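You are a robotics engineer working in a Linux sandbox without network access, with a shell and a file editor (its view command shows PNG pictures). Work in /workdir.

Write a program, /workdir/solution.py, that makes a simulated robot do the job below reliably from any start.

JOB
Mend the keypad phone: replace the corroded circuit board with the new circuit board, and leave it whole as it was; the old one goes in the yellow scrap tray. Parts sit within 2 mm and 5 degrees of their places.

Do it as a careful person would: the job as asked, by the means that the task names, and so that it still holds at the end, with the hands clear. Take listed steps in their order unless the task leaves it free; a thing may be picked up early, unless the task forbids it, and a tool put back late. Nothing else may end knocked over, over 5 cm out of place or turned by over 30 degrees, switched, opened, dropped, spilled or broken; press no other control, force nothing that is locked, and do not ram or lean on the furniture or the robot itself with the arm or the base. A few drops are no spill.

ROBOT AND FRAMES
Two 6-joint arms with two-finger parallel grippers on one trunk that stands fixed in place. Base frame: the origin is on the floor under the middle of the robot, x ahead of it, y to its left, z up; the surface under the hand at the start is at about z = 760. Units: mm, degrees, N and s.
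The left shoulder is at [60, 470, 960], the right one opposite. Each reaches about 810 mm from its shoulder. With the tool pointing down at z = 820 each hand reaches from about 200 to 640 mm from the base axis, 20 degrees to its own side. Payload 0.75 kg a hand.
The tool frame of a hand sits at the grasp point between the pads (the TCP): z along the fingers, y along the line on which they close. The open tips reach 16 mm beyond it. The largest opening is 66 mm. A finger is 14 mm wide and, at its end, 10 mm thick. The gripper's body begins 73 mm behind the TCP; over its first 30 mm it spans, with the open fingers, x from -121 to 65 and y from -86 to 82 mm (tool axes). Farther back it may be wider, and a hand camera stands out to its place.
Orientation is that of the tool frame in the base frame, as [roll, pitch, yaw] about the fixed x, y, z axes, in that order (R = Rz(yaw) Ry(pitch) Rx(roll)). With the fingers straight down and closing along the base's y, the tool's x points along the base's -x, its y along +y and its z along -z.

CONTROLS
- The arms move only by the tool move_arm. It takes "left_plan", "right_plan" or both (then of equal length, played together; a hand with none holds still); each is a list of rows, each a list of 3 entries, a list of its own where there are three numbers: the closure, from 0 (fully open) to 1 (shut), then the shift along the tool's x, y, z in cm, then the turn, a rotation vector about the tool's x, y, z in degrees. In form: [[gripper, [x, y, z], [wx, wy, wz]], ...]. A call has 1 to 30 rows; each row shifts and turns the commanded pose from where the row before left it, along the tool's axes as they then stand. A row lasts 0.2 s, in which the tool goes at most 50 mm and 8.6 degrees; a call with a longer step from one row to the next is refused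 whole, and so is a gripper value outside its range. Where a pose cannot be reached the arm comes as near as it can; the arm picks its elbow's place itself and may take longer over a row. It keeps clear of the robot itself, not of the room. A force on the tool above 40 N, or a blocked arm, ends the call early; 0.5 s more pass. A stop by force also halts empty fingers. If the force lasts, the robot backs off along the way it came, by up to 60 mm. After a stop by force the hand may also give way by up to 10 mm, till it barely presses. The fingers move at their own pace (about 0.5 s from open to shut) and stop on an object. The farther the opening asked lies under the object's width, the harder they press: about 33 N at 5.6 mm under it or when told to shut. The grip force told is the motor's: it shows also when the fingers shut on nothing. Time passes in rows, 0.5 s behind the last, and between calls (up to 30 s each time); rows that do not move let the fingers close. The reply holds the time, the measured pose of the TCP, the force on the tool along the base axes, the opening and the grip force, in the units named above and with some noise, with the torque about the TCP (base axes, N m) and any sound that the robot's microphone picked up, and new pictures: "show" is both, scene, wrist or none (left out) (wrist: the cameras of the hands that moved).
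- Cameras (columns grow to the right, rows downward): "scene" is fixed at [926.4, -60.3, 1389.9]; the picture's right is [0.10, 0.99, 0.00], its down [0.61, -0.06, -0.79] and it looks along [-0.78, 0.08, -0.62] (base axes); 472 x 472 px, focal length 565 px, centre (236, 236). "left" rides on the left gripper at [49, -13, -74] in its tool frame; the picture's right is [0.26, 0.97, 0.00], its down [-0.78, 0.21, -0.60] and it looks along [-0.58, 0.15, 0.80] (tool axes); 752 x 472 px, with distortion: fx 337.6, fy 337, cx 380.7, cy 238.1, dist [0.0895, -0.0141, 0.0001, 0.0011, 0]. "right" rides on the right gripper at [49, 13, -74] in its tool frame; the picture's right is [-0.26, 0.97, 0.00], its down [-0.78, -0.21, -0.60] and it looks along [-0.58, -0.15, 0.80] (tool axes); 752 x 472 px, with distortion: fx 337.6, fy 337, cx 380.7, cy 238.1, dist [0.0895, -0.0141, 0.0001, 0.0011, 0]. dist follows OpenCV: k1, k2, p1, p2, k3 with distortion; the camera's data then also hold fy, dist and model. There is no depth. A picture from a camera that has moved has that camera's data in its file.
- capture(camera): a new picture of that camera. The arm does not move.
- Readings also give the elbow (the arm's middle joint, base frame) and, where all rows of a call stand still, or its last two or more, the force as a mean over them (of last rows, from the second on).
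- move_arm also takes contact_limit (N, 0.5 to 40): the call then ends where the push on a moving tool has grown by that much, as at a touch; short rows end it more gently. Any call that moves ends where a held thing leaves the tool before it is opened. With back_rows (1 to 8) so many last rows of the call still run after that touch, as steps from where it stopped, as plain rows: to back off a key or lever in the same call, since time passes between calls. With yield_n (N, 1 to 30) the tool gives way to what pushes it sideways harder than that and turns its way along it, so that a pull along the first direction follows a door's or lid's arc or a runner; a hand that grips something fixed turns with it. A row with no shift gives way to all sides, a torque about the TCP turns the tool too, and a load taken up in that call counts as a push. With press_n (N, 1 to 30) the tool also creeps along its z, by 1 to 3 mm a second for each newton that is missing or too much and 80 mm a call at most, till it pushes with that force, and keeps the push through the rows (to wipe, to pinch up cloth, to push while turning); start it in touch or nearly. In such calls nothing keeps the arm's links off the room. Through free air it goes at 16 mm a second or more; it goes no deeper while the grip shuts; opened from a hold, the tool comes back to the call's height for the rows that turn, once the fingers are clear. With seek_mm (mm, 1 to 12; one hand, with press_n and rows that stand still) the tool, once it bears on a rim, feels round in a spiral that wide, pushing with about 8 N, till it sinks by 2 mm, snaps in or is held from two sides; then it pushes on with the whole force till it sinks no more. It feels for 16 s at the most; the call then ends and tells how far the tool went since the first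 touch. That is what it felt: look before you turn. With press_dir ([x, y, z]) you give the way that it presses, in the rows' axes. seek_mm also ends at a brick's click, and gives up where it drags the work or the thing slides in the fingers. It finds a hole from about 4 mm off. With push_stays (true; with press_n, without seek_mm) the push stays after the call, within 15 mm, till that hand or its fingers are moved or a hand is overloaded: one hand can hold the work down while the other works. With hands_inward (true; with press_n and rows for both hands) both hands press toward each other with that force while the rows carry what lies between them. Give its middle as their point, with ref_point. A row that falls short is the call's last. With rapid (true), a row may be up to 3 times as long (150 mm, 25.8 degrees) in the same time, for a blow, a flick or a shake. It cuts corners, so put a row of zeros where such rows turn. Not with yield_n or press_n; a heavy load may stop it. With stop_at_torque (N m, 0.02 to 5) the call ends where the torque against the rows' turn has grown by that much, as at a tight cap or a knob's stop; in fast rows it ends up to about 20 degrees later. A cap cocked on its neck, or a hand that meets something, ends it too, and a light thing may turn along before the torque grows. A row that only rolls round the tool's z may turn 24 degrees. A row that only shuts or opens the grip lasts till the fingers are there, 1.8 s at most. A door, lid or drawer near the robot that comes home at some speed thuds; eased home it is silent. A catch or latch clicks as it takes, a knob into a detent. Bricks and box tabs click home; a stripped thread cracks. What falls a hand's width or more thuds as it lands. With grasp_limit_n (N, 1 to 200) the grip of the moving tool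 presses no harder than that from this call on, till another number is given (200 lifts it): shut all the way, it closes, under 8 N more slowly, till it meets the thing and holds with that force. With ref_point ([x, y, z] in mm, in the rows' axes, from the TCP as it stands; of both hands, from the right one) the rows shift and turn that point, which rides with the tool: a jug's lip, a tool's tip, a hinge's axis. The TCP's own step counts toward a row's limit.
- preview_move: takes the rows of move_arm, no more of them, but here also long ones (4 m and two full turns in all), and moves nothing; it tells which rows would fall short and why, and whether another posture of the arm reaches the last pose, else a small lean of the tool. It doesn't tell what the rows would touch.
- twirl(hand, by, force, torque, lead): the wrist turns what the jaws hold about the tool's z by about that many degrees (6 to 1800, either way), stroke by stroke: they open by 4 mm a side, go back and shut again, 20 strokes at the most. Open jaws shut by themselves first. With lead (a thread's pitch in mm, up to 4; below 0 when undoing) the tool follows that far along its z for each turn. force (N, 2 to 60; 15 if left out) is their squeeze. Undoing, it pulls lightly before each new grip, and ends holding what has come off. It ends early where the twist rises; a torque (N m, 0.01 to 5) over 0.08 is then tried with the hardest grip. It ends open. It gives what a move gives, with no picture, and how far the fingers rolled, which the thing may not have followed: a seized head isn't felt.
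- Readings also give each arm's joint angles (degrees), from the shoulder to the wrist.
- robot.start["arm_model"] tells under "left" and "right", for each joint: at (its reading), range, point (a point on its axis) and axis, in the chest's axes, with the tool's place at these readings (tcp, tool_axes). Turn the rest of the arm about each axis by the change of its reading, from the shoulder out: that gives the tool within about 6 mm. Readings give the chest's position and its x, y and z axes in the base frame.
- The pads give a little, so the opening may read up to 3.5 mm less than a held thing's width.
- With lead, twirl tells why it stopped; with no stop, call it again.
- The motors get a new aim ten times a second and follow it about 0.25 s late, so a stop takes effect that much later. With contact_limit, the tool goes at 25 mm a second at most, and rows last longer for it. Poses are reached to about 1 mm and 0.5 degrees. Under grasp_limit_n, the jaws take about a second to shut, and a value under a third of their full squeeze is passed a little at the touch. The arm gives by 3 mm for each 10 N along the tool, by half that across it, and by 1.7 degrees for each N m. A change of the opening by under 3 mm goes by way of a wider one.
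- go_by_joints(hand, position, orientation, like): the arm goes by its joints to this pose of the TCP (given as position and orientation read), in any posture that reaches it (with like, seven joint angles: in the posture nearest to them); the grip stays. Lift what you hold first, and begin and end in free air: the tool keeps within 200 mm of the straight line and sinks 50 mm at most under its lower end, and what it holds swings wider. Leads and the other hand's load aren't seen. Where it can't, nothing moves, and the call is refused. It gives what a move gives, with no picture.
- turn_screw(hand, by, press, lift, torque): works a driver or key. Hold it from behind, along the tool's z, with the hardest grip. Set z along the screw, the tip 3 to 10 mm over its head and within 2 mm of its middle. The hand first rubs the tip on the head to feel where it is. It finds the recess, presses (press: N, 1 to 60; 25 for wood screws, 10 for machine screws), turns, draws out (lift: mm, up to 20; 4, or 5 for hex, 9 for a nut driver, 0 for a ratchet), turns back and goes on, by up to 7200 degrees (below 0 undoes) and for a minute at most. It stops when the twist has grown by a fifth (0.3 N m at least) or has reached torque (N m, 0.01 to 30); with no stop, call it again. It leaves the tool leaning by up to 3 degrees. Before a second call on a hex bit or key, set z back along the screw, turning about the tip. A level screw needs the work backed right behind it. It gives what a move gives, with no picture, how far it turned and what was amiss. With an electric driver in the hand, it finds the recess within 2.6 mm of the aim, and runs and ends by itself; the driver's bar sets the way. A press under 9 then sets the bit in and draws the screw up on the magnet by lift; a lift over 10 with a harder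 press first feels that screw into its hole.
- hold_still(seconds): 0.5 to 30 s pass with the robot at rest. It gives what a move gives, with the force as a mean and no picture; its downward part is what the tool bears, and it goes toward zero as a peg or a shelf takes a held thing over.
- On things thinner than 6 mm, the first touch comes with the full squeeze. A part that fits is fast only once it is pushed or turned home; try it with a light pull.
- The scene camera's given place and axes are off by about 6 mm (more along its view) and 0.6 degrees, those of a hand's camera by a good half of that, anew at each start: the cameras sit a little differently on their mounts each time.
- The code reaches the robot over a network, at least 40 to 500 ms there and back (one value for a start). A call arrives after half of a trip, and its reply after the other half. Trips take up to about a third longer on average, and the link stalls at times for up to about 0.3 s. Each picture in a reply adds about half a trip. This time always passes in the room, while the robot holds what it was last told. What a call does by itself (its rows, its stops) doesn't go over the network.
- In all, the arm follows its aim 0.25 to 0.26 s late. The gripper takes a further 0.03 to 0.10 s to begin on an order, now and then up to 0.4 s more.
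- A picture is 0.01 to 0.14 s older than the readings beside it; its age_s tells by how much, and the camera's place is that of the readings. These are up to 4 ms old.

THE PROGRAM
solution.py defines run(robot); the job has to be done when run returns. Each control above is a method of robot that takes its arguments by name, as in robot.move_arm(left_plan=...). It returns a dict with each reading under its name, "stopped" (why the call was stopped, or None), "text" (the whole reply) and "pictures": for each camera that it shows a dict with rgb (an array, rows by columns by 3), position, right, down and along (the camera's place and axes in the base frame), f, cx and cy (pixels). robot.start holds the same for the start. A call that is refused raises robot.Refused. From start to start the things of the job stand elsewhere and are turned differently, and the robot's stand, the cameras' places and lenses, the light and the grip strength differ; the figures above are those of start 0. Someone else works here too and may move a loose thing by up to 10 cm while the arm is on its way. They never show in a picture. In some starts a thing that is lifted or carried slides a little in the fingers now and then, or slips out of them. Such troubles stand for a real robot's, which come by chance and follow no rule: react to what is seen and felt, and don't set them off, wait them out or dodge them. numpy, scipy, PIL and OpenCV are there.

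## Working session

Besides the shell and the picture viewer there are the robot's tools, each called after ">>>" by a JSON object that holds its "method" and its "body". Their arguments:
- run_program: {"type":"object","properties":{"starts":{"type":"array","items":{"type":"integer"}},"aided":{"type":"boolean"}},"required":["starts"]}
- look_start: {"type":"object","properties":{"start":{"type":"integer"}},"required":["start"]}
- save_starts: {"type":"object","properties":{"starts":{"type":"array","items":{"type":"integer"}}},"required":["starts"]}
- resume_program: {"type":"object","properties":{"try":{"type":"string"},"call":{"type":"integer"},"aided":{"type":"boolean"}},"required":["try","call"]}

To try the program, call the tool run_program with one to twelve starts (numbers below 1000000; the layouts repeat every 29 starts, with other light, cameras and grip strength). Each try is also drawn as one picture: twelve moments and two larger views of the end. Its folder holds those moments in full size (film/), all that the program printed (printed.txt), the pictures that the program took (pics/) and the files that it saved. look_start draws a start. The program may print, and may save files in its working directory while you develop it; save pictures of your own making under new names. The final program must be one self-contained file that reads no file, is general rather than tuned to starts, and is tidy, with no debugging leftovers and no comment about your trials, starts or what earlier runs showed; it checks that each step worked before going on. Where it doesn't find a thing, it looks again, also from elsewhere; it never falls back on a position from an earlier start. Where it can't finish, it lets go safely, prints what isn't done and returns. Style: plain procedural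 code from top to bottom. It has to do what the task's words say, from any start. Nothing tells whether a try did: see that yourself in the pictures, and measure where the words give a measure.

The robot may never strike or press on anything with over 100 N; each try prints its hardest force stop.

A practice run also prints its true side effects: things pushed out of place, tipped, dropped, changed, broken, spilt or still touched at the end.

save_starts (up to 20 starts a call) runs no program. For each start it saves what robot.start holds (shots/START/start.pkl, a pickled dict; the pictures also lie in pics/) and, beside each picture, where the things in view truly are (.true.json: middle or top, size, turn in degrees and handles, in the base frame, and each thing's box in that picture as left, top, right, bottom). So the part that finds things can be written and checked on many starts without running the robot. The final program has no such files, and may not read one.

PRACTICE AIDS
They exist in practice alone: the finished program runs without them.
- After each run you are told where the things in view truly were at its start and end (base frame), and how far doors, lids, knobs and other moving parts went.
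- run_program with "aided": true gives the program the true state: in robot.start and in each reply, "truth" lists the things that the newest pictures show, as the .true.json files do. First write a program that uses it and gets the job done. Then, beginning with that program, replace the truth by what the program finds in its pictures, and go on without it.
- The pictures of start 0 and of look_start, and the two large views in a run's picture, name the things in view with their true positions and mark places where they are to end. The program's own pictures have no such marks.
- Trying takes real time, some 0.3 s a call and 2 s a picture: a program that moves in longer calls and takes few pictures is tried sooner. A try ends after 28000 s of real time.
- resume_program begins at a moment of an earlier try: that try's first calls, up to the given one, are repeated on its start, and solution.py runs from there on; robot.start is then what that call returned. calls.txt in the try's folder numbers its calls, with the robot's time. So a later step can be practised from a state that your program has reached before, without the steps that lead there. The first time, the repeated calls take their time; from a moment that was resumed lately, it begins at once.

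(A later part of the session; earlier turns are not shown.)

```bash
cd /workdir && sed -n 420,860p solution.py
```

```text
        if len(points) < 12:
            return dict(seen=guess, score=0.0)
        steps, strength = edge_strength(pic, pixels, normals, change, span)
        nudged = [project(pic, apply(seen @ pivot @ pose(*d) @ inv(pivot), points)) for d in 0.01 * np.eye(6)]
        jac = 100 * ((np.array(nudged) - pixels) * normals).sum(2).T
        moved, step = unpose(inv(guess @ pivot) @ seen @ pivot), np.zeros(6)
        if span > 5:
            ridges = strength.clip(0, 12) / 12 * (strength >= maximum_filter1d(strength, 5, axis=1))
            cloud = inv(np.diag(prior) + jac.T @ jac / len(jac) / (span / 2) ** 2)
            for blur in np.geomspace(span / 5, 1, 5):
                reward = np.pad((5 * blur * gaussian_filter1d(ridges, 2 * blur, axis=1)).clip(0, 1), ((0, 0), (1, 1)))
                tries = random.multivariate_normal(step, cloud, 1200)
                slots = np.rint(2 * (tries @ jac.T + span) + 1).astype(int).clip(0, len(steps) + 1)
                score = reward[np.arange(len(jac)), slots].mean(1) - 0.005 * (tries + moved) ** 2 @ prior
                best = tries[np.argsort(-score)[:30]]
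                step, cloud = best.mean(0), 1.5 * np.cov(best.T) + 0.05 * cloud
        for width in (2.0, 1.5, 1.0, 1.0):
            found, ok = nearest_peaks(steps, strength, jac @ step, width)
            weight = ok * (1 - ((found - jac @ step) / (2 * width)) ** 2).clip(0) ** 2 / 4
            information = (jac.T * weight) @ jac + np.diag(prior)
            step = np.linalg.solve(information, (jac.T * weight) @ found - prior * moved)
        seen = seen @ pivot @ pose(*step) @ inv(pivot)
    good = ok & (np.abs(found - jac @ step) < 1.2)
    return dict(seen=seen, score=good.sum() / (len(good) + 10))


def likeness(pic, thing, seen, front, behind):
    """How well the colours on and round a thing agree with the picture, and how much of it the picture shows."""
    length, width, height = thing['size']
    xs, ys = np.linspace(-1, 1, 30) * (length / 2 + 10), np.linspace(-1, 1, 18) * (width / 2 + 10)
    points = apply(seen, np.stack(np.meshgrid(xs, ys, [height]), -1).reshape(-1, 3))
    points = points[(points[:, 2] > 15) & (norm(points[:, :2], axis=1) < 1.5 * points[:, 2])]
    pixels, directions = project(pic, points).round().astype(int), points / points[:, 2:]
    depth, paint = cast([(thing['solids'], seen), *front], directions)
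    paint[depth > 1e8] = cast(behind, directions[depth > 1e8])[1]
    shown = ((pixels >= 0) & (pixels < pic['rgb'].shape[1::-1])).all(1) & (paint != PAINT['hidden'])
    if shown.sum() < 20:
        return 0.0, 0.0
    expected, found = RGB[paint[shown]] @ CHANNELS.T, pic['rgb'][pixels[shown, 1], pixels[shown, 0]] @ CHANNELS.T
    expected, found = expected - expected.mean(0), found - found.mean(0)
    return (expected * found).sum() / (norm(expected) * norm(found) + 1), shown.sum() / (len(xs) * len(ys))


def unfold(pic, camera, xs, ys, z, blind=()):
    """The picture laid out on a level plane (rows along x), and which cells it truly shows."""
    grid = np.stack(np.meshgrid(xs, ys, [z], indexing='ij'), -1)[:, :, 0]
    points = apply(inv(camera), grid)
    known = norm(points[..., :2], axis=2) < 1.4 * points[..., 2]
    points[~known] = 0, 0, 1
    pixels = project(pic, points).astype(np.float32)
    known &= ((pixels > 1) & (pixels < np.array(pic['rgb'].shape[1::-1]) - 2)).all(2)
    known[known] = cast(blind, points[known] / points[known, 2:])[0] > 1e8
    image = cv2.remap(cv2.blur(pic['rgb'], (3, 3)), pixels[..., 0], pixels[..., 1], cv2.INTER_LINEAR)
    return image.astype(np.float32), cv2.erode(known.astype(np.uint8), np.ones((5, 5))) > 0


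def likely_places(pic, camera, thing, foot, blind, near, radius, cell=2.5, count=4):
    """Places on a level plane where the picture is most like the thing seen from above."""
    extent = np.abs(np.vstack([solid['edges'] for solid in thing['solids']])).max(0)
    xs, ys = (np.arange(-int(side / cell + 4), int(side / cell + 4) + 1) * cell for side in extent[:2])
    grid = np.stack(np.meshgrid(xs / 1e4, ys / 1e4, [1.0], indexing='ij'), -1).reshape(-1, 3)
    paints = cast([(thing['solids'], pose(z=1e4, rx=180))], grid * [1, -1, 1])[1].reshape(len(xs), len(ys))
    pattern = cv2.GaussianBlur((RGB[paints] @ CHANNELS.T).astype(np.float32), (0, 0), 0.7)
    xs, ys = np.arange(120, 740, cell), np.arange(-650, 650, cell)
    image, known = unfold(pic, camera, xs, ys, foot + extent[2] / 2, blind)
    if known.sum() < 500:
        return []
    left, top, columns, rows = cv2.boundingRect(known.astype(np.uint8))
    down, across = slice(max(top - 12, 0), top + rows + 12), slice(max(left - 12, 0), left + columns + 12)
    xs, ys, image, known = xs[down], ys[across], image[down, across], known[down, across]
    image[~known] = np.median(image[known], 0)
    image = (image @ CHANNELS.T).astype(np.float32)
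    best, angle = np.zeros(known.shape), np.zeros(known.shape)
    size = int(norm(pattern.shape[:2])) // 2 * 2 + 1
    for yaw in range(0, 180, 10):
        turn = cv2.getRotationMatrix2D((pattern.shape[1] // 2, pattern.shape[0] // 2), yaw, 1)
        turn[:, 2] += size // 2 - np.array(pattern.shape[1::-1]) // 2
        kernel = cv2.warpAffine(pattern - pattern.mean((0, 1)), turn, (size, size))
        area = cv2.warpAffine(np.ones(pattern.shape[:2], np.float32), turn, (size, size))
        spread = cv2.filter2D((image ** 2).sum(2), -1, area) - (cv2.filter2D(image, -1, area) ** 2).sum(2) / area.sum()
        for half in (0, 180):
            match = sum(cv2.filter2D(image[..., k], -1, np.rot90(kernel[..., k], half // 90).copy()) for k in range(3))
            score = match / norm(kernel) / np.sqrt(spread.clip(0) + 0.1 * norm(kernel) ** 2)
            angle[score > best], best = yaw + half, np.maximum(score, best)
    if near is not None:
        best *= np.hypot(xs[:, None] - near[0, 3], ys - near[1, 3]) < radius
    rows, columns = np.nonzero((best == maximum_filter(best, 13)) & (best > 0.35))
    order = np.argsort(-best[rows, columns])[:count]
    return [pose(xs[i], ys[j], foot, rz=angle[i, j]) for i, j in zip(rows[order], columns[order])]


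# ---------------------------------------------------------------- the things (x along them, z up from their foot)

def board(paint, shield):
    outline = np.array([[54.1, -13], [54.1, 21.15], [-54.1, 21.15], [-54.1, -21.15], [45.9, -21.15]])
    solids = [prism(outline, 0, 1.5, paint), prism(disc(42.9, 0, 4), 1.5, 4, 'dark'),
              prism(rect(-27.65, -3.75, -20, 20), 1.5, 4.55, shield, paint),
              prism(rect(2.3, 32.15, -20, 20), 1.5, 4.55, shield, paint)]
    return dict(size=(108, 42, 5), seat=pose(0, 0, 26), play=(1.4, 1.3), grips=(-20, -12, 12, 20, 28), tips=-1.0, gap=48,
                solids=solids)


# Of a part: seat is its pose in the holder, and play how far beside and above that it may be seen when it lies there; grips
# are the places along it where it may be taken, tips is the fingertips' height then and gap their opening; presses are the
# points at which it is pressed into its catches.
THINGS = {
    'holder': dict(size=(118, 52, 26), solids=[
        prism(rect(-74.7, 74.7, -47.6, 47.6), 0, 10.7, 'plate', 'plate_side'),
        prism(rect(-58.75, 58.75, -25.7, 25.7, 7), 20.2, 25.05, 'blue', 'blue_side'),
        prism(rect(-49.8, 4.8, -19.2, 19.2), 25.05, 25.1, 'white'), prism(rect(9.7, 47.6, -18.2, 18.2), 25.05, 25.1, 'white'),
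        *[prism(rect(x - 5.35, x + 5.35, -16.7, 16.7), 10.7, 22.2, 'dark') for x in (-64.45, 64.45)],
        *[prism(disc(x, y, 2.8), 22.2, 22.5, 'steel') for x in (-64.9, 64.9) for y in (-10, 10)]]),
    'tray': dict(size=(150, 85, 22), solids=[prism(rect(-75, 75, -42.7, 42.7, 8.4), 9, 22, 'yellow')], walls=[
        prism(rect(*sides), 0, 22, 'yellow')
        for sides in ((-75, -70, -43, 43), (70, 75, -43, 43), (-75, 75, -43, -38), (-75, 75, 38, 43))]),
    'rest': dict(size=(120, 64, 5), solids=[
        prism(rect(-60, 60, -32, 32), 0, 4, 'sky'), prism(rect(-45, 45, -13, 13), 4, 11, 'sky')]),
    'cover': dict(size=(119, 53, 8), seat=pose(0, 0, 34), play=(2.2, 3.5), grips=(-18, 0, 18), tips=1.7, gap=64,
                  presses=((0, 8.1), (-32, 8.1), (30, 8.1)), solids=[
        prism(rect(-59.5, 59.5, -26.4, 26.4, 7.3), 0, 8.1, 'blue', 'blue_side'),
        prism(rect(37.7, 47.3, -5, 5), 8.1, 8.15, 'black')]),
    'battery': dict(size=(62, 40, 7.5), seat=pose(-16.6, 0, 34), play=(1.4, 2.4), grips=(0,), tips=1.6, gap=50, solids=[
        prism(rect(-30.8, 30.8, -19.8, 19.8), 0, 7.45, 'white'), prism(rect(21.9, 29.6, -19, 19), 7.45, 7.5, 'red')]),
    'frame': dict(size=(118, 52, 7), seat=pose(0, 0, 26.5), play=(2.2, 3.5), grips=(-18, 0, 18), tips=1.8, gap=63,
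                  presses=((-2, 7), (-30, 7), (38, 11)), solids=[
        prism(rect(-59, 59, -25.65, 25.65, 7), 0, 7, 'grey', 'grey_side'), prism(rect(24, 54, -23, 23), 7, 11, 'grey'),
        prism(rect(-37.4, -3.4, -14.9, 14.9), 7, 7.05, 'white'), prism(rect(2.25, 6.6, -18, 18), 7, 7.05, 'red')]),
    'old board': board('mould', 'mould'),
    'new board': board('green', 'white')}


def phone(parts):
    """The holder and the parts that are seated in it, as one thing."""
    solids, (length, width, height) = list(THINGS['holder']['solids']), THINGS['holder']['size']
    for name in parts:
        shift = THINGS[name]['seat'][:3, 3]
        height = max(height, shift[2] + THINGS[name]['size'][2])
        for solid in THINGS[name]['solids']:
            planes = solid['planes'] + np.outer(solid['planes'][:, :3] @ shift, [0, 0, 0, 1])
            solids.append(dict(solid, planes=planes, edges=solid['edges'] + np.r_[shift, 0, 0, 0]))
    return dict(size=(length, width, height), solids=solids)


def corners(name, place, margin=0):
    x, y = np.array(THINGS[name]['size'][:2]) / 2 + margin
    return apply(place, np.c_[rect(-x, x, -y, y), np.zeros(4)])


# ---------------------------------------------------------------- seeing

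GRID_X, GRID_Y = np.arange(150, 700, 2.5), np.arange(-650, 650, 2.5)   # the cells of the ground map
UNSEEN, FREE, TAKEN = 0, 1, 2


def seat_of(world, name):
    return world['places']['holder'] @ THINGS[name]['seat']


def place_of(world, name):
    if name in world['seated'] and 'holder' in world['places']:
        return seat_of(world, name)
    return world['places'].get(name)


def hand_view(arm):
    """The hand camera's newest picture, its pose, and the things that ride in front of it."""
    riders = {'fingers': (fingers(opening(arm)), inv(arm['mount']))}
    if arm['holds']:
        riders[arm['holds']] = THINGS[arm['holds']]['solids'], inv(arm['mount']) @ arm['held']
    return arm['reading']['pictures'][arm['hand']], tool(arm) @ arm['mount'], riders


def scene_view(world):
    pic = world['robot'].capture(camera='scene')['pictures']['scene']
    u, _, vt = np.linalg.svd(np.c_[pic['right'], pic['down'], pic['along']])
    eye = pose(*pic['position'])
    eye[:3, :3] = u @ vt
    return pic, eye, {}


def calibrate(arm):
    """Measure how the camera sits on the hand, from the outlines of the fingers."""
    nominal, found = MOUNT[arm['hand']], []
    for gap in (44, 54, OPEN):
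        pic = set_grip(arm, gap, show=True)['pictures'][arm['hand']]
        fits = [fit(pic, fingers(opening(arm), 'dark'), inv(nominal @ pose(z=depth)), (2.5, 2.5, 4, 0.3, 0.3, 0.3),
                    pivot=nominal, reaches=(30, 10, 4, 3)) for depth in (-8, 0, 8)]
        found.append(unpose(inv(max(fits, key=lambda f: f['score'])['seen'] @ nominal)))
    arm['mount'] = nominal @ pose(*np.median(found, 0))


def surroundings(world, name, view):
    """A thing's model, the bodies that may hide it and those that may lie behind it."""
    _, eye, riders = view
    front, behind = [body for other, body in riders.items() if other != name], []
    for other in THINGS:
        if other != name and place_of(world, other) is not None and not (name == 'holder' and other in world['seated']):
            covers = 'seat' in THINGS[other] and 'seat' not in THINGS[name]
            (front if covers else behind).append((THINGS[other]['solids'], inv(eye) @ place_of(world, other)))
    return phone(world['seated']) if name == 'holder' else THINGS[name], front, behind


def fit_near(world, name, view, place, wide):
    """Fit a thing near a place: its pose, how well edges and colours agree, and a merit for comparing places."""
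    pic, eye, _ = view
    thing, front, behind = surroundings(world, name, view)
    seen = inv(eye) @ place
    far = np.clip(12 * pic['f'] / norm(seen[:3, 3]), 8, 40).round()
    lean = 8 if 'seat' in thing else 4
    spread, reaches = ((7, 7, 9, lean, lean, 6), (far, max(far // 3, 6), 4, 3)) if wide else ((2, 2, 2, 1, 1, 1), (10, 4, 3))
    found = fit(pic, thing['solids'], seen, spread, front, behind, reaches=reaches)
    alike, shown = likeness(pic, thing, found['seen'], front, behind)
    place = eye @ found['seen']
    merit = (found['score'] + 0.3 * alike - 0.003 * slope(place) - 0.5 * max(0.6 - shown, 0)
             - 0.01 * max(TABLE - 10 - place[2, 3], 0))
    return dict(found, place=place, alike=alike, merit=merit)


def refit(world, name, view, found):
    """Fit again from the last fit while that gains; a part that fits poorly is also tried tipped to either side."""
    for _ in range(3):
        tips = (0, -15, 15) if 'seat' in THINGS[name] and 0.6 < found['score'] < 0.85 else (0,)
        again = max((fit_near(world, name, view, found['place'] @ pose(rx=tip), True) for tip in tips), key=lambda f: f['merit'])
        gain, found = again['merit'] - found['merit'], max(found, again, key=lambda f: f['merit'])
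        if gain < 0.015:
            break
    return found


def either_end(world, name, view, found, place):
    """Refine a fit, or the fit of the thing lying end for end at a place if that is better."""
    turned = fit_near(world, name, view, place @ pose(rz=180), True)
    return refit(world, name, view, turned if turned['score'] > found['score'] + 0.02 else found)


def spot(world, name, view, guess, afresh=False):
    """The pose in which a picture shows a thing near a guess, or None; afresh, it may also lie end for end."""
    best = fit_near(world, name, view, guess, afresh)
    if afresh:
        best = either_end(world, name, view, best, guess)
        if best['score'] < 0.82:
            best = either_end(world, name, view, best, best['place'])
    elif best['score'] < 0.82:
        wide = fit_near(world, name, view, guess, True)
        if wide['score'] > max(best['score'] + 0.1, 0.45):
            wide = refit(world, name, view, wide)
        best = max(best, wide, key=lambda f: f['score'])
    in_hand = name in view[2]
    return best['place'] if best['score'] > 0.58 and (in_hand or best['alike'] > 0.3) else None


def search(world, name, view, near=None):
    """The most likely pose of a thing anywhere in a picture, with its merit."""
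    pic, eye, _ = view
    thing, front, _ = surroundings(world, name, view)
    guesses = likely_places(pic, eye, thing, TABLE + 4 * ('seat' in thing), front, near, 160)
    if 'seat' in thing:
        guesses += likely_places(pic, eye, thing, TABLE + 28, front, world['places']['holder'], 70, count=2)
    if not guesses:
        return dict(merit=0.0, place=None)

    def merit(found):
        rivals = [place for other, place in world['places'].items() if other != name and not {name, other} & {'holder', 'tray'}]
        crowded = any(apart(found['place'], place) < 35 for place in rivals)
        misses = sum(other == name and apart(found['place'], place) < 15 for other, place in world['missed'])
        return found['merit'] - 0.15 * crowded - 0.08 * misses

    fits = [fit_near(world, name, view, guess @ pose(rz=turn), True) for guess, turn in product(guesses, (0, 180))]
    best = refit(world, name, view, max(fits, key=merit))
    return dict(best, merit=merit(best))


def locate(world, arm, name, afresh):
    """The pose in which the hand camera shows a thing at its last place or, afresh, round it; else None."""
    guess, view = world['places'][name], hand_view(arm)
    found = spot(world, name, view, guess, afresh)
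    if found is None and afresh:
        ring = [fit_near(world, name, view, shifted(guess, x, y), True) for x, y in disc(0, 0, 20)]
        best = max(ring, key=lambda f: f['merit'])
        best = max(either_end(world, name, view, best, best['place']), search(world, name, view, guess), key=lambda f: f['merit'])
        found = best['place'] if best['merit'] > 0.95 else None
    return found


def lose(world, name):
    """Give up a thing's place, so that it is looked for anew."""
    world['missed'].append((name, world['places'].pop(name)))
    world['lost'].setdefault(name, world['missed'][-1][1])
    raise Trouble('the %s is not where it was' % name)


def sight_holder(world, arm, afresh=False):
    """Correct the arm's readings by what its camera sees of the holder; a first sight also sets where its base stands."""
    holder, found = world['places']['holder'], locate(world, arm, 'holder', afresh)
    first, arm['has_bearings'] = not arm['has_bearings'], False
    if found is None and afresh and not world['lost'].keys() - {'holder'}:
        lose(world, 'holder')
    if found is None:
        raise Trouble('the holder is not seen')
    if arm['offset'].any() and apart(found, holder) > 25:
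        world['places']['holder'] = level(found, TABLE)
        raise Trouble('the holder has moved')
    if abs(heading(inv(holder) @ found)) > 90:
        holder = world['places']['holder'] = holder @ pose(rz=180)
    seen = holder @ inv(found) @ tool(arm)
    if first:
        shift = (wrist(seen) - wrist(forward(arm, arm['q'])[0])) * [1, 1, 0]
        arm['points'], arm['tool'] = arm['points'] + shift, shifted(arm['tool'], *shift)
    q = inverse(arm, seen, arm['q'] + arm['offset'], least_bend=3)
    if q is None or np.abs(q - arm['q']).max() > 30:
        raise Trouble('the view of the holder does not agree with the arm')
    arm['offset'], arm['has_bearings'] = q - arm['q'], True


def watch(world, arm, name, afresh=False):
    """Measure a loose thing anew in the hand camera's picture; give how far it is from where it was thought."""
    guess, found = world['places'][name], locate(world, arm, name, afresh)
    if found is None:
        lose(world, name)
    world['places'][name] = found
    world['lost'].pop(name, None)
    return norm(found[:3, 3] - guess[:3, 3])


def glance(world, arm, name):
    """Note where a thing is if the hand camera's picture, taken from afar, shows it round its last place."""
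    found = locate(world, arm, name, True) if name in world['places'] else None
    if found is not None:
        world['places'][name] = found if 'seat' in THINGS[name] else standing(found, hand_view(arm)[1])


def spans(arm, name):
    """Whether the fingers stand as far apart as a part is wide."""
    return -9 < opening(arm) - THINGS[name]['size'][1] < 2


def is_holding(arm):
    return arm['holds'] is not None and spans(arm, arm['holds'])


def watch_held(world, arm):
    """Check that the part is still between the fingers, and measure how it hangs there; a faint outline must be in place."""
    name, view, last = arm['holds'], hand_view(arm), tool(arm) @ arm['held']
    if is_holding(arm):
        for droop in (0, 15, -15, 30, -30):
            found = spot(world, name, view, tool(arm) @ pose(z=TIP, ry=droop) @ pose(z=-TIP) @ arm['held'])
            if found is not None:
                arm['held'] = inv(tool(arm)) @ found
                return
        faint = fit_near(world, name, view, last, False)
        if faint['score'] > 0.35 and norm(unpose(inv(last) @ faint['place'])) < 2.5:
            return
    raise Trouble('the %s has slipped' % name)


def look_for_rest(world, view):
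    """Note the rest if a picture shows it by the new board."""
    if 'rest' not in world['places']:
        best = search(world, 'rest', view, near=world['places']['new board'])
        others = [place for name, place in world['places'].items() if name != 'new board']
        if best['merit'] > 0.9 and all(apart(best['place'], place) > 60 for place in others):
            world['places']['rest'] = standing(best['place'], view[1])


def observe(world, arm, name, afresh=False):
    """Update all that matters for handling a part; give how far the part is from where it was thought."""
    places = world['places']
    if name in world['seated']:
        sight_holder(world, arm, afresh)
        return 0.0
    change = watch(world, arm, name, afresh)
    if afresh and name == 'new board':
        look_for_rest(world, hand_view(arm))
    for other in ('rest', 'tray') if afresh else ():
        if other in places and apart(places[other], places[name]) < 110:
            found = spot(world, other, hand_view(arm), places[other], True)
            if found is not None:
                places[other] = found
                watch(world, arm, name)
    return change


def map_ground(world, view):
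    """Mark where a picture shows bare table and where something else."""
    pic, eye, riders = view
    image, known = unfold(pic, eye, GRID_X, GRID_Y, TABLE, riders.values())
    tint = image @ CHANNELS[1:].T / (image.sum(2, keepdims=True) + 30)
    usual = np.median(tint[known & (GRID_X[:, None] > 300)], 0)
    along, across = tint @ usual / (usual @ usual), tint @ (usual[::-1] * [1, -1]) / (usual @ usual)
    thin = cv2.morphologyEx(image.min(2), cv2.MORPH_TOPHAT, np.ones((5, 5))) > 60
    other = (along < 0.22) | (np.abs(across) > 0.05 + 0.13 * along) | thin
    _, labels, stats, _ = cv2.connectedComponentsWithStats(other.astype(np.uint8))
    bare = ~other | (stats[labels, cv2.CC_STAT_AREA] < 8)
    known &= np.hypot(GRID_X[:, None] - eye[0, 3], GRID_Y - eye[1, 3]) < 1.3 * (eye[2, 3] - TABLE)
    world['ground'][known] = np.where(bare, FREE, TAKEN)[known]


def rest_arm(arm):
    travel(arm, pose(290, 330 * arm['side'], TABLE + 260) @ DOWN, 150)


def facing(arm, point, offset, limit):
    """A pose at an offset over a point, turned away from the shoulder and leaning about the point as far as the reach needs."""
    way = point[:2] - arm['points'][1, :2]
    for lean in range(0, limit, 3):
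        goal = pose(*point, rz=np.degrees(np.arctan2(way[1], way[0]))) @ pose(ry=-lean) @ offset @ DOWN
        if reach(arm, goal) < 580:
            break
    return goal


def view_from_above(arm, point, height):
    arm['grip'] = 0.0
    travel(arm, pulled_in(arm, facing(arm, np.r_[point, TABLE], pose(-15 - 0.17 * height, 0, height), 22)), 110, show=True)
    return hand_view(arm)


def use(world, arm):
    """Clear the way for an arm, and let it take its bearings from the holder if it has none."""
    if world['busy'] is not arm and world['busy'] is not None:
        rest_arm(world['busy'])
    world['busy'] = arm
    if 'holder' not in world['places'] or arm['has_bearings']:
        return
    for heights in (170, 240, 130, 200), (110, 140):
        for height in heights:
            view_from_above(arm, world['places']['holder'][:2, 3], height)
            if locate(world, arm, 'holder', True) is not None:
                break
        sight_holder(world, arm, afresh=True)
    glance(world, arm, 'tray')


def arm_for(world, point):
    """The arm at work if the point is within its reach, else the nearer one."""
    arm = world['busy']
    if arm is None or norm(point - arm['points'][1, :2]) > 615:
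        arm = world['arms']['left' if point[1] > 0 else 'right']
    use(world, arm)
    return arm
```

```bash
cd /workdir && sed -n 860,1465p solution.py | head -c 29500
```

```text
def survey(world, arm, point):
    """Look down on a point from high up and add what is seen to the ground map; near the holder, the view is set by it."""
    use(world, arm)
    pic, eye, riders = view = view_from_above(arm, point, 240)
    holder = world['places'].get('holder')
    if holder is not None and norm(point - holder[:2, 3]) < 160:
        found = spot(world, 'holder', view, holder, True)
        if found is not None and norm(unpose(inv(holder) @ found)[3:]) < 8:
            view = pic, holder @ inv(found) @ eye, riders
    map_ground(world, view)
    return view


def standing(place, eye):
    """A pose set upright on the table, moved there along the line of sight."""
    sight = place[:3, 3] - eye[:3, 3]
    return level(shifted(place, *sight * (TABLE - place[2, 3]) / sight[2]), TABLE)


def find(world, name):
    """Look for a thing round its last place, with the scene camera and all over the table; ask less of it with each view."""
    last = world['lost'].get(name)
    middle = world['places'].get('holder', pose(400)) if last is None else last
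    tour = sorted((pose(x, y) for x in (350, 490) for y in (170, 340, 0, -170, -340)), key=lambda place: apart(place, middle))
    stops = [(None, None)] + [(place, None) for place in tour]
    if last is not None:
        around = [(shifted(last, *way), last) for way in ((-90, 0), (70, 0), (0, 110), (0, -110))]
        stops[:0] = [(last, last), (None, last)] + around
    best = dict(merit=0.0)
    for count, (over, near) in enumerate(stops):
        if over is None:
            view = scene_view(world)
        else:
            point = np.array([np.clip(over[0, 3], 280, 620), over[1, 3]])
            try:
                view = survey(world, arm_for(world, point), point)
            except Trouble as trouble:
                if name != 'holder' and 'holder' not in world['places']:
                    raise
                print(trouble)
                continue
        found = search(world, name, view, near)
        if found['merit'] > max(best['merit'], 0.65):
            best = found if 'seat' in THINGS[name] else dict(found, place=standing(found['place'], view[1]))
            if over is None or apart(over, best['place']) > 50:
                stops.insert(count + 1, (best['place'], best['place']))
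        if best['merit'] > max(1.02 - 0.015 * count, 0.88):
            world['places'][name] = best['place']
            return
    raise Trouble('the %s is not found' % name)


def find_all(world, names):
    for name in names:
        if name not in world['places']:
            find(world, name)


# ---------------------------------------------------------------- planning

CLEARANCE = 25.0   # of a carried part over the phone
HOVER = 2.8        # of a part over its seat when it is let go
DRAG = 5.0         # by which a part that is drawn along the table trails the aim
STACK = ['new board', 'frame', 'battery', 'cover']


def grasp_pose(name, x, turn=0):
    """The tool in the part's frame: at x along it, turned about the upright."""
    return pose(x, 0, THINGS[name]['tips'] + TIP, rz=turn) @ DOWN


def final_pose(world, arm, name, x, turn, target):
    """Where the part ends if this arm with this grasp can bring it to the target, else None."""
    goals = []
    if target == 'seat' and turn == 0 and x + THINGS[name]['seat'][0, 3] < -10:
        goals = [seat_of(world, name)]
    elif target == 'tray':
        goals = [world['places']['tray'] @ pose(z=4, rz=angle) for angle in (0, 180)]
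        goals.sort(key=lambda goal: abs(wrap(heading(goal) + turn)))
    return next((goal for goal in goals if can_work(arm, goal @ grasp_pose(name, x, turn))), None)


def inside(world, name, other, margin=0):
    """Whether the middle of a thing lies within the outline of another."""
    if other not in world['places']:
        return False
    middle = (inv(world['places'][other]) @ place_of(world, name))[:2, 3]
    return (np.abs(middle) < np.array(THINGS[other]['size'][:2]) / 2 + margin).all()


def blocked(world, name, goal):
    """How far over a loose part's foot the fingertips would stay because the fingers meet another thing."""
    if name in world['seated']:
        return 0.0
    half = THINGS[name]['gap'] / 2
    tips = np.array([[x, side * (half + y), 500 + TIP] for x in (-6, 3, 11) for y in (-1, 3, 7, FINGER + 1) for side in (-1, 1)])
    eye, bodies = goal @ pose(z=-500), []
    for other, thing in THINGS.items():
        if other != name and place_of(world, other) is not None:
            bodies.append((thing.get('walls', thing['solids']), inv(eye) @ place_of(world, other)))
    return max(0.0, 500 + TIP + THINGS[name]['tips'] - cast(bodies, tips / (500 + TIP))[0].min())


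def plan(world, name, target, failed):
    """The best arm and grasp for a part, or None; its end pose is None if the part must lie on the table first."""
    options, place, grips = [], place_of(world, name), THINGS[name]['grips']
    for arm, x, turn in product(world['arms'].values(), grips, (0, 180)):
        grasp = grasp_pose(name, x, turn)
        if can_work(arm, place @ grasp):
            end, short = final_pose(world, arm, name, x, turn, target), blocked(world, name, place @ grasp)
            wanted = grips[0] if target == 'seat' and end is not None else 0
            cost = (4 * (end is None) + 0.03 * abs(x - wanted) + turn / 180 + 0.02 * max(reach(arm, place @ grasp) - 500, 0)
                    + 0.6 * (arm is not world['busy']) + 3 * failed.count((x, turn)) + 2.5 * max(short - 1.5, 0))
            options.append(dict(cost=cost, arm=arm, x=x, turn=turn, end=end, grasp=grasp, short=short))
    return min(options, key=lambda option: option['cost'], default=None)


def cells(points):
    """Columns and rows of points in the ground map."""
    return ((points[:, 1::-1] - [GRID_Y[0], GRID_X[0]]) / 2.5).round().astype(np.int32)


def obstacles(world, but, brink=True):
    """The cells of the ground map that are not bare, but for one part; what is off the table's brink may be left out."""
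    taken = ((world['ground'] == TAKEN) & (brink | np.logical_or.accumulate(world['ground'] == FREE))).astype(np.uint8)
    if but in world['places']:
        cv2.fillConvexPoly(taken, cells(corners(but, world['places'][but], 8)), 0)
    for other, place in world['places'].items():
        if other != but:
            cv2.fillConvexPoly(taken, cells(corners(other, place, (16, 22) if other == 'holder' else 0)), 1)
    return taken


def covered(grid, outline):
    """For each cell, the share of an outline laid round it that lies on marked cells."""
    kernel = cv2.fillConvexPoly(np.zeros((81, 81), np.float32), (outline[:, 1::-1] / 2.5 + 40).round().astype(np.int32), 1)
    return cv2.filter2D(grid.astype(np.float32), -1, kernel / kernel.sum())


def best_spot(world, arm, name, grasp, target):
    """A place on the table for a part from which it can go on to the target, and the share of it not yet seen."""
    holder, arms = world['places']['holder'], world['arms'].values()
    taken, standing_up, unseen = obstacles(world, name), obstacles(world, name, brink=False), world['ground'] == UNSEEN
    x, y = np.meshgrid(GRID_X, GRID_Y, indexing='ij')

    def span(hand, goal):
        way = wrist(goal) - hand['points'][1]
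        return np.hypot(x + way[0], y + way[1])

    grip = THINGS[name]['grips'][0]
    onward = [hand for hand in arms if final_pose(world, hand, name, grip, 0, 'tray' if target == 'tray' else 'seat') is not None]
    shared = np.maximum(*[span(hand, DOWN) for hand in arms]) < 670
    base = 0.25 * np.abs(np.hypot(x - holder[0, 3], y - holder[1, 3]) - 200) + 150 * shared * (target == 'aside')
    choices = []
    for margin, yaw in product((16, 9, 5, 2, 0), wrap(heading(holder) + np.arange(0, 360, 15))):
        outline, wide = corners(name, pose(rz=yaw), margin + 4), THINGS[name]['gap'] / 2 + FINGER + margin
        jaws = rect(min(grasp[0, 3], grip) - 14 - margin, max(grasp[0, 3], grip) + 14 + margin, -wide, wide)
        doubt = covered(unseen, outline)
        clear = covered(taken, outline) + covered(standing_up, jaws @ pose(rz=yaw)[:2, :2].T) < 2e-4
        for hand in onward or [arm]:
            goals = (arm, pose(rz=yaw) @ grasp), (hand, pose(rz=yaw) @ grasp_pose(name, grip))
            near, far = np.sort([span(*goal) for goal in goals], 0)
            ahead = x + min(leeway(*goal) for goal in goals)
            usable = clear & (near > 280) & (far < 582) & (ahead > 6) & (x > holder[0, 3] - 135) & (x < 600)
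            cost = base + 40 * doubt + 0.7 * (far - 460).clip(0) + 0.5 * (360 - near).clip(0) + 1.5 * (40 - ahead).clip(0)
            cost = np.where(usable, cost + 0.15 * abs(yaw) + 5 * (16 - margin) + 20 * (hand is not arm), np.inf)
            cell = np.unravel_index(cost.argmin(), cost.shape)
            if usable[cell]:
                choices.append((cost[cell], pose(x[cell], y[cell], TABLE, rz=yaw), hand, doubt[cell]))
    for _, place, hand, doubt in sorted(choices, key=lambda choice: choice[0]):
        if can_work(arm, place @ grasp) and can_work(hand, place @ grasp_pose(name, grip)):
            return place, doubt
    if (world['ground'] == UNSEEN).all():
        raise Trouble('there is no room on the table for the %s' % name)
    world['ground'][:] = UNSEEN
    return best_spot(world, arm, name, grasp, target)


def free_spot(world, arm, name, grasp, target):
    """A place on the table that has just been seen to be bare or, for want of one, on the open phone near the part's seat."""
    seen_from = None
    for _ in range(8):
        place, doubt = best_spot(world, arm, name, grasp, target)
        if seen_from is not None and doubt < 0.03 and apart(place, seen_from) < 90:
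            return place
        seen_from = place
        survey(world, arm, place[:2, 3])
    seat = seat_of(world, name)
    inward = arm['points'][1, :2] - seat[:2, 3]
    for length in range(0, 22, 2) if target == 'seat' else ():
        place = shifted(seat, *inward * length / norm(inward))
        if can_work(arm, place @ grasp):
            return place
    raise Trouble('no bare place is seen for the %s' % name)


def slide_way(world, arm, name):
    """The level shift that brings a part past nothing to a place within reach where the fingers have room beside it."""
    place, thing = world['places'][name], THINGS[name]
    rooms = [2.5 * cv2.distanceTransform(1 - obstacles(world, name, brink), cv2.DIST_L2, 3) for brink in (True, False)]

    def room(points, on_map):
        columns, rows = cells(points).clip(0, [len(GRID_Y) - 1, len(GRID_X) - 1]).T
        return on_map[rows, columns]

    ends, half = corners(name, place), (thing['gap'] + FINGER) / 2
    outline = np.vstack([edge(a, b, 8)[:, :3] for a, b in zip(ends, np.roll(ends, 1, 0))])
    jaws = apply(place, [[x, side, 0] for x in thing['grips'] for side in (-half, half)])
    options = []
    for angle in np.radians(heading(place) + np.arange(0, 360, 5)):
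        clearances = []
        for length in range(0, 160, 5):
            shift = length * np.array([np.cos(angle), np.sin(angle), 0])
            around = room(outline + shift, rooms[0])
            clearances.append(around.clip(0, 6).mean())
            if clearances[-1] < max(clearances) - 0.3:
                break
            goal = shifted(place, *shift) @ grasp_pose(name, 0)
            span, beside = reach(arm, goal), room(jaws + shift, rooms[1]).reshape(-1, 2).min(1).max()
            cramped = 4 * max(22 - beside, 25 - leeway(arm, goal), 0) + max(20 - around.min(), 0)
            cost = 0.3 * length + cramped + 2 * max(span - 550, 300 - span, 0)
            options += [(cost, shift)] * int(length >= 15 and span < 585)
    if not options:
        raise Trouble('the %s is hemmed in' % name)
    return min(options, key=lambda option: option[0])[1]


# ---------------------------------------------------------------- handling

def look_at(world, arm, name, turn, height):
    """Look closely at a part, with the hand turned as for taking it."""
    use(world, arm)
    arm['grip'] = 1 - THINGS[name]['gap'] / OPEN
    place = place_of(world, name)
    goal = pulled_in(arm, level(place, place[2, 3]) @ pose(rz=turn) @ pose(-THINGS[name]['size'][0] / 4 - 6, 0, height) @ DOWN)
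    travel(arm, goal, 95 if apart(goal, tool(arm)) > 70 else 0, show=True)
    change = observe(world, arm, name, afresh=True)
    return change


def inspect(world, name):
    """Measure where a part lies; near the holder, measure both in one picture."""
    place = world['places'][name]
    arm = arm_for(world, place[:2, 3])
    look_at(world, arm, name, 180 * (abs(wrap(heading(place) - heading(tool(arm) @ DOWN))) > 90), 55)
    if apart(world['places'][name], world['places']['holder']) < 45:
        seen = inv(tool(arm)) @ world['places'][name]
        sight_holder(world, arm)
        fits = [fit_near(world, name, hand_view(arm), guess, False) for guess in (tool(arm) @ seen, seat_of(world, name))]
        world['places'][name] = max(fits, key=lambda found: found['score'])['place']


def unseat(world, name):
    if name in world['seated']:
        world['places'][name] = seat_of(world, name)
        world['seated'].remove(name)


def touch_pose(world, arm, name):
    """The tool with its fingertips on the middle of a part; close to the robot it leans the other way."""
    point, offset = apply(world['places'][name], [0, 0, THINGS[name]['size'][2]]), pose(8, 0, TIP)
    for goal in [facing(arm, point, offset, 37)] + [pose(*point, ry=lean) @ offset @ DOWN for lean in (0, 12, 24)]:
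        if can_work(arm, goal):
            return goal
    raise Trouble('the %s is out of reach' % name)


def slide(world, name):
    """Draw a part along the table under the fingertips, to where it can be gripped."""
    point = world['places'][name][:2, 3]
    arm = min(world['arms'].values(), key=lambda hand: norm(point - hand['points'][1, :2]))
    survey(world, arm, point)
    observe(world, arm, name, afresh=True)
    travel(arm, shifted(touch_pose(world, arm, name), z=35), 95, show=True)
    observe(world, arm, name, afresh=True)
    shift, top = slide_way(world, arm, name), touch_pose(world, arm, name)
    arm['grip'] = 0.7
    move(arm, shifted(top, z=12), pace=8)
    touch_down(arm, top, 4)
    start = shifted(top, z=min(tool(arm)[2, 3] - top[2, 3], 0) - 6)
    move(arm, start, shifted(start, *shift * (1 + DRAG / norm(shift))), pace=4, free=False)
    move(arm, shifted(tool(arm), z=25), pace=8)
    world['places'][name] = shifted(world['places'][name], *shift)


def take(world, name, way):
    """Bring the fingers down round a part by eye, less deep if it leans; grip it and lift it."""
    thing, arm, roll = THINGS[name], way['arm'], place_of(world, name)[2, 1]
    room, shift = (thing['gap'] - thing['size'][1]) / 2, 0.0
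    tips = thing['tips'] if inside(world, name, 'holder') else min(thing['tips'], 0.3)
    if abs(roll) > 0.1:
        room, shift, tips = 3, np.sign(roll) * (room - 3), np.clip(11 * abs(roll) - 1.5, tips, thing['tips'] + 2.7)
    grasp, clear = shifted(way['grasp'], 0, shift, tips - thing['tips']), thing['size'][2] - tips + 3
    arm['grip'], height, patience, bumps = 1 - thing['gap'] / OPEN, clear + 15, 0.0, 0
    for _ in range(16):
        move(arm, place_of(world, name) @ pose(z=height) @ grasp, pace=20 if height > clear else 6, show=True)
        if observe(world, arm, name) > 12:
            raise Trouble('the %s has moved' % name)
        along, aside, deep, *turns = unpose(inv(place_of(world, name) @ grasp) @ tool(arm))
        lined_up = abs(along) < 3 and norm(turns) < 2.5
        bears, overlap = force(arm)[2] > 6, thing['size'][2] - (inv(place_of(world, name)) @ tool(arm))[2, 3] + TIP
        if height == 0 and bears and lined_up and abs(aside) < 1.8 and overlap > 1.2:
            break
        if force(arm)[2] > 8 and deep < -2.5 - height:
            height, bumps = clear + 15, bumps + 1
            if bumps > 1:
                raise Trouble('something is in the way of the fingers beside the %s' % name)
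        elif height > clear:
            height = clear if room < 4 or abs(aside) > 2.5 else 0
        elif height > 0:
            height = 0 if lined_up and abs(aside) < room - 2 + patience else clear
        elif lined_up and abs(aside) < 1.8 and -1.5 - patience < deep < 2.2:
            break
        elif abs(aside) > room - 0.8 and deep < -1.5:
            height = clear
        patience += 0.15
    else:
        raise Trouble('the fingers do not get round the %s' % name)
    set_grip(arm, 0)
    unseat(world, name)
    if not spans(arm, name):
        set_grip(arm, thing['gap'])
        raise Trouble('the fingers missed the %s' % name)
    arm['holds'], arm['held'] = name, inv(tool(arm)) @ world['places'].pop(name)
    move(arm, shifted(tool(arm), z=16), pace=3, show=True)
    watch_held(world, arm)


def over_phone(world):
    """The height over the table at which a carried part clears the phone."""
    return phone(world['seated'])['size'][2] + CLEARANCE


def end_first(arm, start, end):
    """The heading in which to carry a part: end first if the wrist allows, so that its long sides stay free if it falls."""
    way = end[:2, 3] - start[:2, 3]
    along, options = np.degrees(np.arctan2(way[1], way[0])), []
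    for yaw, extra in (along, 0), (along + 180, 0), (heading(start), 300 * (norm(way) > 80) - 20), (heading(end), 300):
        places = pose(*start[:3, 3], rz=yaw), pose(*end[:3, 3], rz=yaw), end
        joints = [inverse(arm, pulled_in(arm, place @ inv(arm['held']))) for place in places]
        if all(q is not None for q in joints) and max(abs(joints[0][5]), abs(joints[1][5])) < WRIST:
            options.append((extra + abs(joints[0][5] - arm['q'][5]) + abs(joints[2][5] - joints[1][5]), yaw))
    return min(options, default=(0, heading(end)))[1]


def carry(world, arm, place):
    """Carry the held part in short legs, and see after each how it hangs in the fingers."""
    here, z, legs = tool(arm) @ arm['held'], TABLE + over_phone(world), [[]]
    if apart(here, place) > 12:
        start, end = level(here, z), level(place, z)
        yaw, count = end_first(arm, start, end), int(apart(start, end) / 110) + 2
        legs = [[pose(*point, rz=yaw)] for point in np.linspace(start[:3, 3], end[:3, 3], count)]
        legs[0].insert(0, shifted(here, z=z - here[2, 3]))
        legs[-1].append(end)
    legs[-1].append(place)
    for leg in legs:
        move(arm, *[pulled_in(arm, stop @ inv(arm['held'])) for stop in leg], pace=24, show=True)
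        watch_held(world, arm)


def release(world, arm):
    name = arm['holds']
    world['places'][name] = tool(arm) @ arm['held']
    arm['holds'] = None
    set_grip(arm, THINGS[name]['gap'])
    move(arm, pulled_in(arm, shifted(tool(arm), z=24)), pace=8)


def lower(world, arm, place):
    """Lower the held part until it bears, and let go."""
    for _ in range(3):
        move(arm, shifted(place, z=-12) @ inv(arm['held']), pace=2.5, free=False, contact_limit=4)
        if not is_holding(arm) or (tool(arm) @ arm['held'])[2, 3] < place[2, 3] + 4:
            break
    release(world, arm)


def lay_down(world, arm, place):
    carry(world, arm, shifted(place, z=16))
    lower(world, arm, place)


def lay_in_tray(world, arm, x, turn):
    """Bring the held part over the tray by eye, and lay it in."""
    change = np.inf
    for height in (44, 28, 28, 28, 28):
        place = final_pose(world, arm, arm['holds'], x, turn, 'tray')
        if place is None:
            raise Trouble('the tray is out of reach')
        if change < 3:
            return lower(world, arm, place)
        carry(world, arm, place @ pose(z=height))
        change = watch(world, arm, 'tray', afresh=height > 28) + (height - 28)
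    raise Trouble('the hand does not get over the tray')


def seat_error(world, name, place):
    """How far a part's corners are beside their places in the phone, and how far above."""
    miss = corners(name, inv(seat_of(world, name)) @ place) - corners(name, np.eye(4))
    return np.abs(miss[:, :2]).max(), miss[:, 2]


def lay_in_seat(world, arm):
    """Steer the held part by eye until it hangs just over its seat, and let it sink in."""
    name, height = arm['holds'], 8.0
    carry(world, arm, level(seat_of(world, name), TABLE + over_phone(world)))
    sight_holder(world, arm)
    for attempt in range(30):
        move(arm, shifted(seat_of(world, name), z=height) @ inv(arm['held']), pace=6, show=True)
        watch_held(world, arm)
        sight_holder(world, arm)
        aside, above = seat_error(world, name, tool(arm) @ arm['held'])
        hover = max(HOVER, TIP - inv(arm['held'])[2, 3] + 0.7)
        if aside < 0.6 + 0.03 * attempt and above.max() < hover + 2:
            return release(world, arm)
        if aside < 2.5:
            height = hover
    raise Trouble('the %s does not come over its seat' % name)


def loose_catches(world, names):
    """How many of these parts' catches are open, by the snaps and pops that were heard."""
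    shut = 0
    for sound in world['sounds']:
        shut = max(shut + sound.count('snap') - sound.count('pop'), 0)
    return max(sum('presses' in THINGS[name] for name in names) - shut, 0)


def press_home(world, name):
    """Press a part with the fingertips, at its middle and then at its ends, until it snaps in."""
    arm = world['busy']
    arm['grip'] = 0.6
    for x, height in THINGS[name]['presses'] * 2:
        top = pulled_in(arm, seat_of(world, name) @ pose(x, 0, height + TIP) @ DOWN)
        move(arm, shifted(top, z=12), pace=12)
        touch_down(arm, top, 7)
        move(arm, shifted(tool(arm), z=14), pace=4)
        if not loose_catches(world, world['seated'] + [name]):
            return


def recover(world):
    """After trouble, lay down what a hand still holds and lift the hand clear."""
    arm = world['busy']
    if arm is None:
        return
    try:
        if is_holding(arm):
            lay_down(world, arm, best_spot(world, arm, arm['holds'], inv(arm['held']), 'aside')[0])
    except Trouble as trouble:
        print(trouble)
    try:
        if is_holding(arm):
            lower(world, arm, level(tool(arm) @ arm['held'], TABLE))
        elif arm['holds']:
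            world['lost'][arm['holds']], arm['holds'] = tool(arm) @ arm['held'], None
            set_grip(arm, min(opening(arm) + 8, OPEN))
        move(arm, pulled_in(arm, shifted(tool(arm), z=max(TABLE + 95 - tool(arm)[2, 3], 5))), pace=15)
    except Trouble as trouble:
        print(trouble)


def lies_at(world, name, target):
    """Whether a part, as last seen, lies where it should."""
    place = world['places'].get(name)
    if place is None:
        return False
    if target == 'seat':
        aside, above = seat_error(world, name, place)
        return aside < THINGS[name]['play'][0] and above.max() < THINGS[name]['play'][1]
    if target == 'tray':
        return (np.abs(corners(name, inv(world['places']['tray']) @ place)) < [73, 41, 18]).all()
    clear = np.abs(inv(world['places']['holder']) @ place)[:2, 3] @ [0.7, 1] > 75 and not inside(world, name, 'tray', 20)
    return clear and corners(name, place)[:, 2].max() < TABLE + 20


def bring(world, name, target, failed):
    """Take a part and bring it to the target, or to the table if one grasp cannot do that."""
    for _ in range(6):
        way = plan(world, name, target, failed)
        if way is not None:
            arm, turn = way['arm'], way['turn']
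            place = free_spot(world, arm, name, way['grasp'], target) if way['end'] is None else None
            change = look_at(world, arm, name, turn, 85)
            way = plan(world, name, target, failed)
        on_table = name not in world['seated'] and not inside(world, name, 'tray') and not inside(world, name, 'holder')
        if on_table and (way is None or way['short'] > THINGS[name]['size'][2] - 1.5 and slope(place_of(world, name)) < 5
                         or len(failed) > 2):
            slide(world, name)
            failed.clear()
        elif way is None:
            raise Trouble('the %s is out of reach' % name)
        elif change < 30 and way['arm'] is arm and way['turn'] == turn and (way['end'] is not None or place is not None):
            break
    else:
        raise Trouble('no grasp suits the %s' % name)
    if way['end'] is None and not can_work(arm, place @ way['grasp']):
        place = best_spot(world, arm, name, way['grasp'], target)[0]
    failed.append((way['x'], turn))
    take(world, name, way)
    failed.clear()
    if way['end'] is None:
        lay_down(world, arm, place)
    elif target == 'tray':
        lay_in_tray(world, arm, way['x'], turn)
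    else:
        lay_in_seat(world, arm)
    return way['end'] is not None


def is_home(world, name):
    """Whether a part lies in its seat with all catches shut; it is pressed in first if only its own are open."""
    parts = world['seated'] + [name]
    if lies_at(world, name, 'seat') and loose_catches(world, parts) and not loose_catches(world, world['seated']):
        press_home(world, name)
        inspect(world, name)
    return lies_at(world, name, 'seat') and not loose_catches(world, parts)


def transfer(world, name, target):
    """Get a part into its seat, into the tray or aside; False if it will not go into its seat or one below has come loose."""
    failed, misses, amiss, unsure = [], 0, False, False
    for _ in range(14):
        try:
            find_all(world, ['holder'] + ['tray'] * (target == 'tray'))
            if name not in world['seated'] and (unsure or name not in world['places']):
                find_all(world, [name])
                inspect(world, name)
            unsure = False
            if amiss or not lies_at(world, name, target):
                misses += bring(world, name, target, failed)
            inspect(world, name)
            amiss = not (is_home(world, name) if target == 'seat' else lies_at(world, name, target))
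            if not amiss or target == 'seat' and (misses >= 3 or loose_catches(world, world['seated'])):
                return not amiss
        except Trouble as trouble:
            print(trouble)
            recover(world)
            amiss, unsure = False, True
    raise Trouble('the %s could not be moved to its place' % name)


# ---------------------------------------------------------------- the job

def take_stock(world):
    """Find all that the job needs before anything is touched."""
    for _ in range(3):
        try:
            find_all(world, ['holder', 'tray', 'new board'])
            point = world['places']['new board'][:2, 3]
            view = survey(world, arm_for(world, point), point)
            glance(world, world['busy'], 'new board')
            return look_for_rest(world, view)
        except Trouble as trouble:
            print(trouble)
    raise Trouble('not all things of the job are found')


def reassemble(world):
    """Seat the parts in turn; where one will not go in, lay it aside and see to the one below."""
    for _ in range(10):
        name = STACK[len(world['seated'])]
        if transfer(world, name, 'seat'):
            del world['places'][name]
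            world['seated'].append(name)
            if world['seated'] == STACK:
                return
        else:
            transfer(world, name, 'aside')
            for below in world['seated'][-1:]:
                unseat(world, below)
    raise Trouble('the parts do not go into their seats')


def run(robot):
    """The world holds the poses of loose things (places), the parts in the phone (seated) and where things were lost."""
    sounds = []
    arms = {hand: make_arm(robot, hand, sounds) for hand in ('left', 'right')}
    world = dict(robot=robot, arms=arms, sounds=sounds, busy=None, places={}, lost={}, missed=[],
                 seated=['old board', 'frame', 'battery', 'cover'], ground=np.full((len(GRID_X), len(GRID_Y)), UNSEEN))
    to_do = ['open the phone', 'put the old board in the tray', 'fit the new board and close the phone']
    try:
        for arm in arms.values():
            rest_arm(arm)
            calibrate(arm)
        take_stock(world)
        for name in ('cover', 'battery', 'frame'):
            transfer(world, name, 'aside')
        to_do.pop(0)
        transfer(world, 'old board', 'tray')
        to_do.pop(0)
        reassemble(world)
        to_do[:] = ['keep the old board in the tray']
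        transfer(world, 'old board', 'tray')
        to_do.pop(0)
    except Trouble as trouble:
        print(trouble)
        recover(world)
    for arm in arms.values():
        try:
            rest_arm(arm)
        except Trouble as trouble:
            print(trouble)
    print('Not done: ' + '; '.join(to_do) if to_do else 'The phone is mended and the old board is in the tray.')
```

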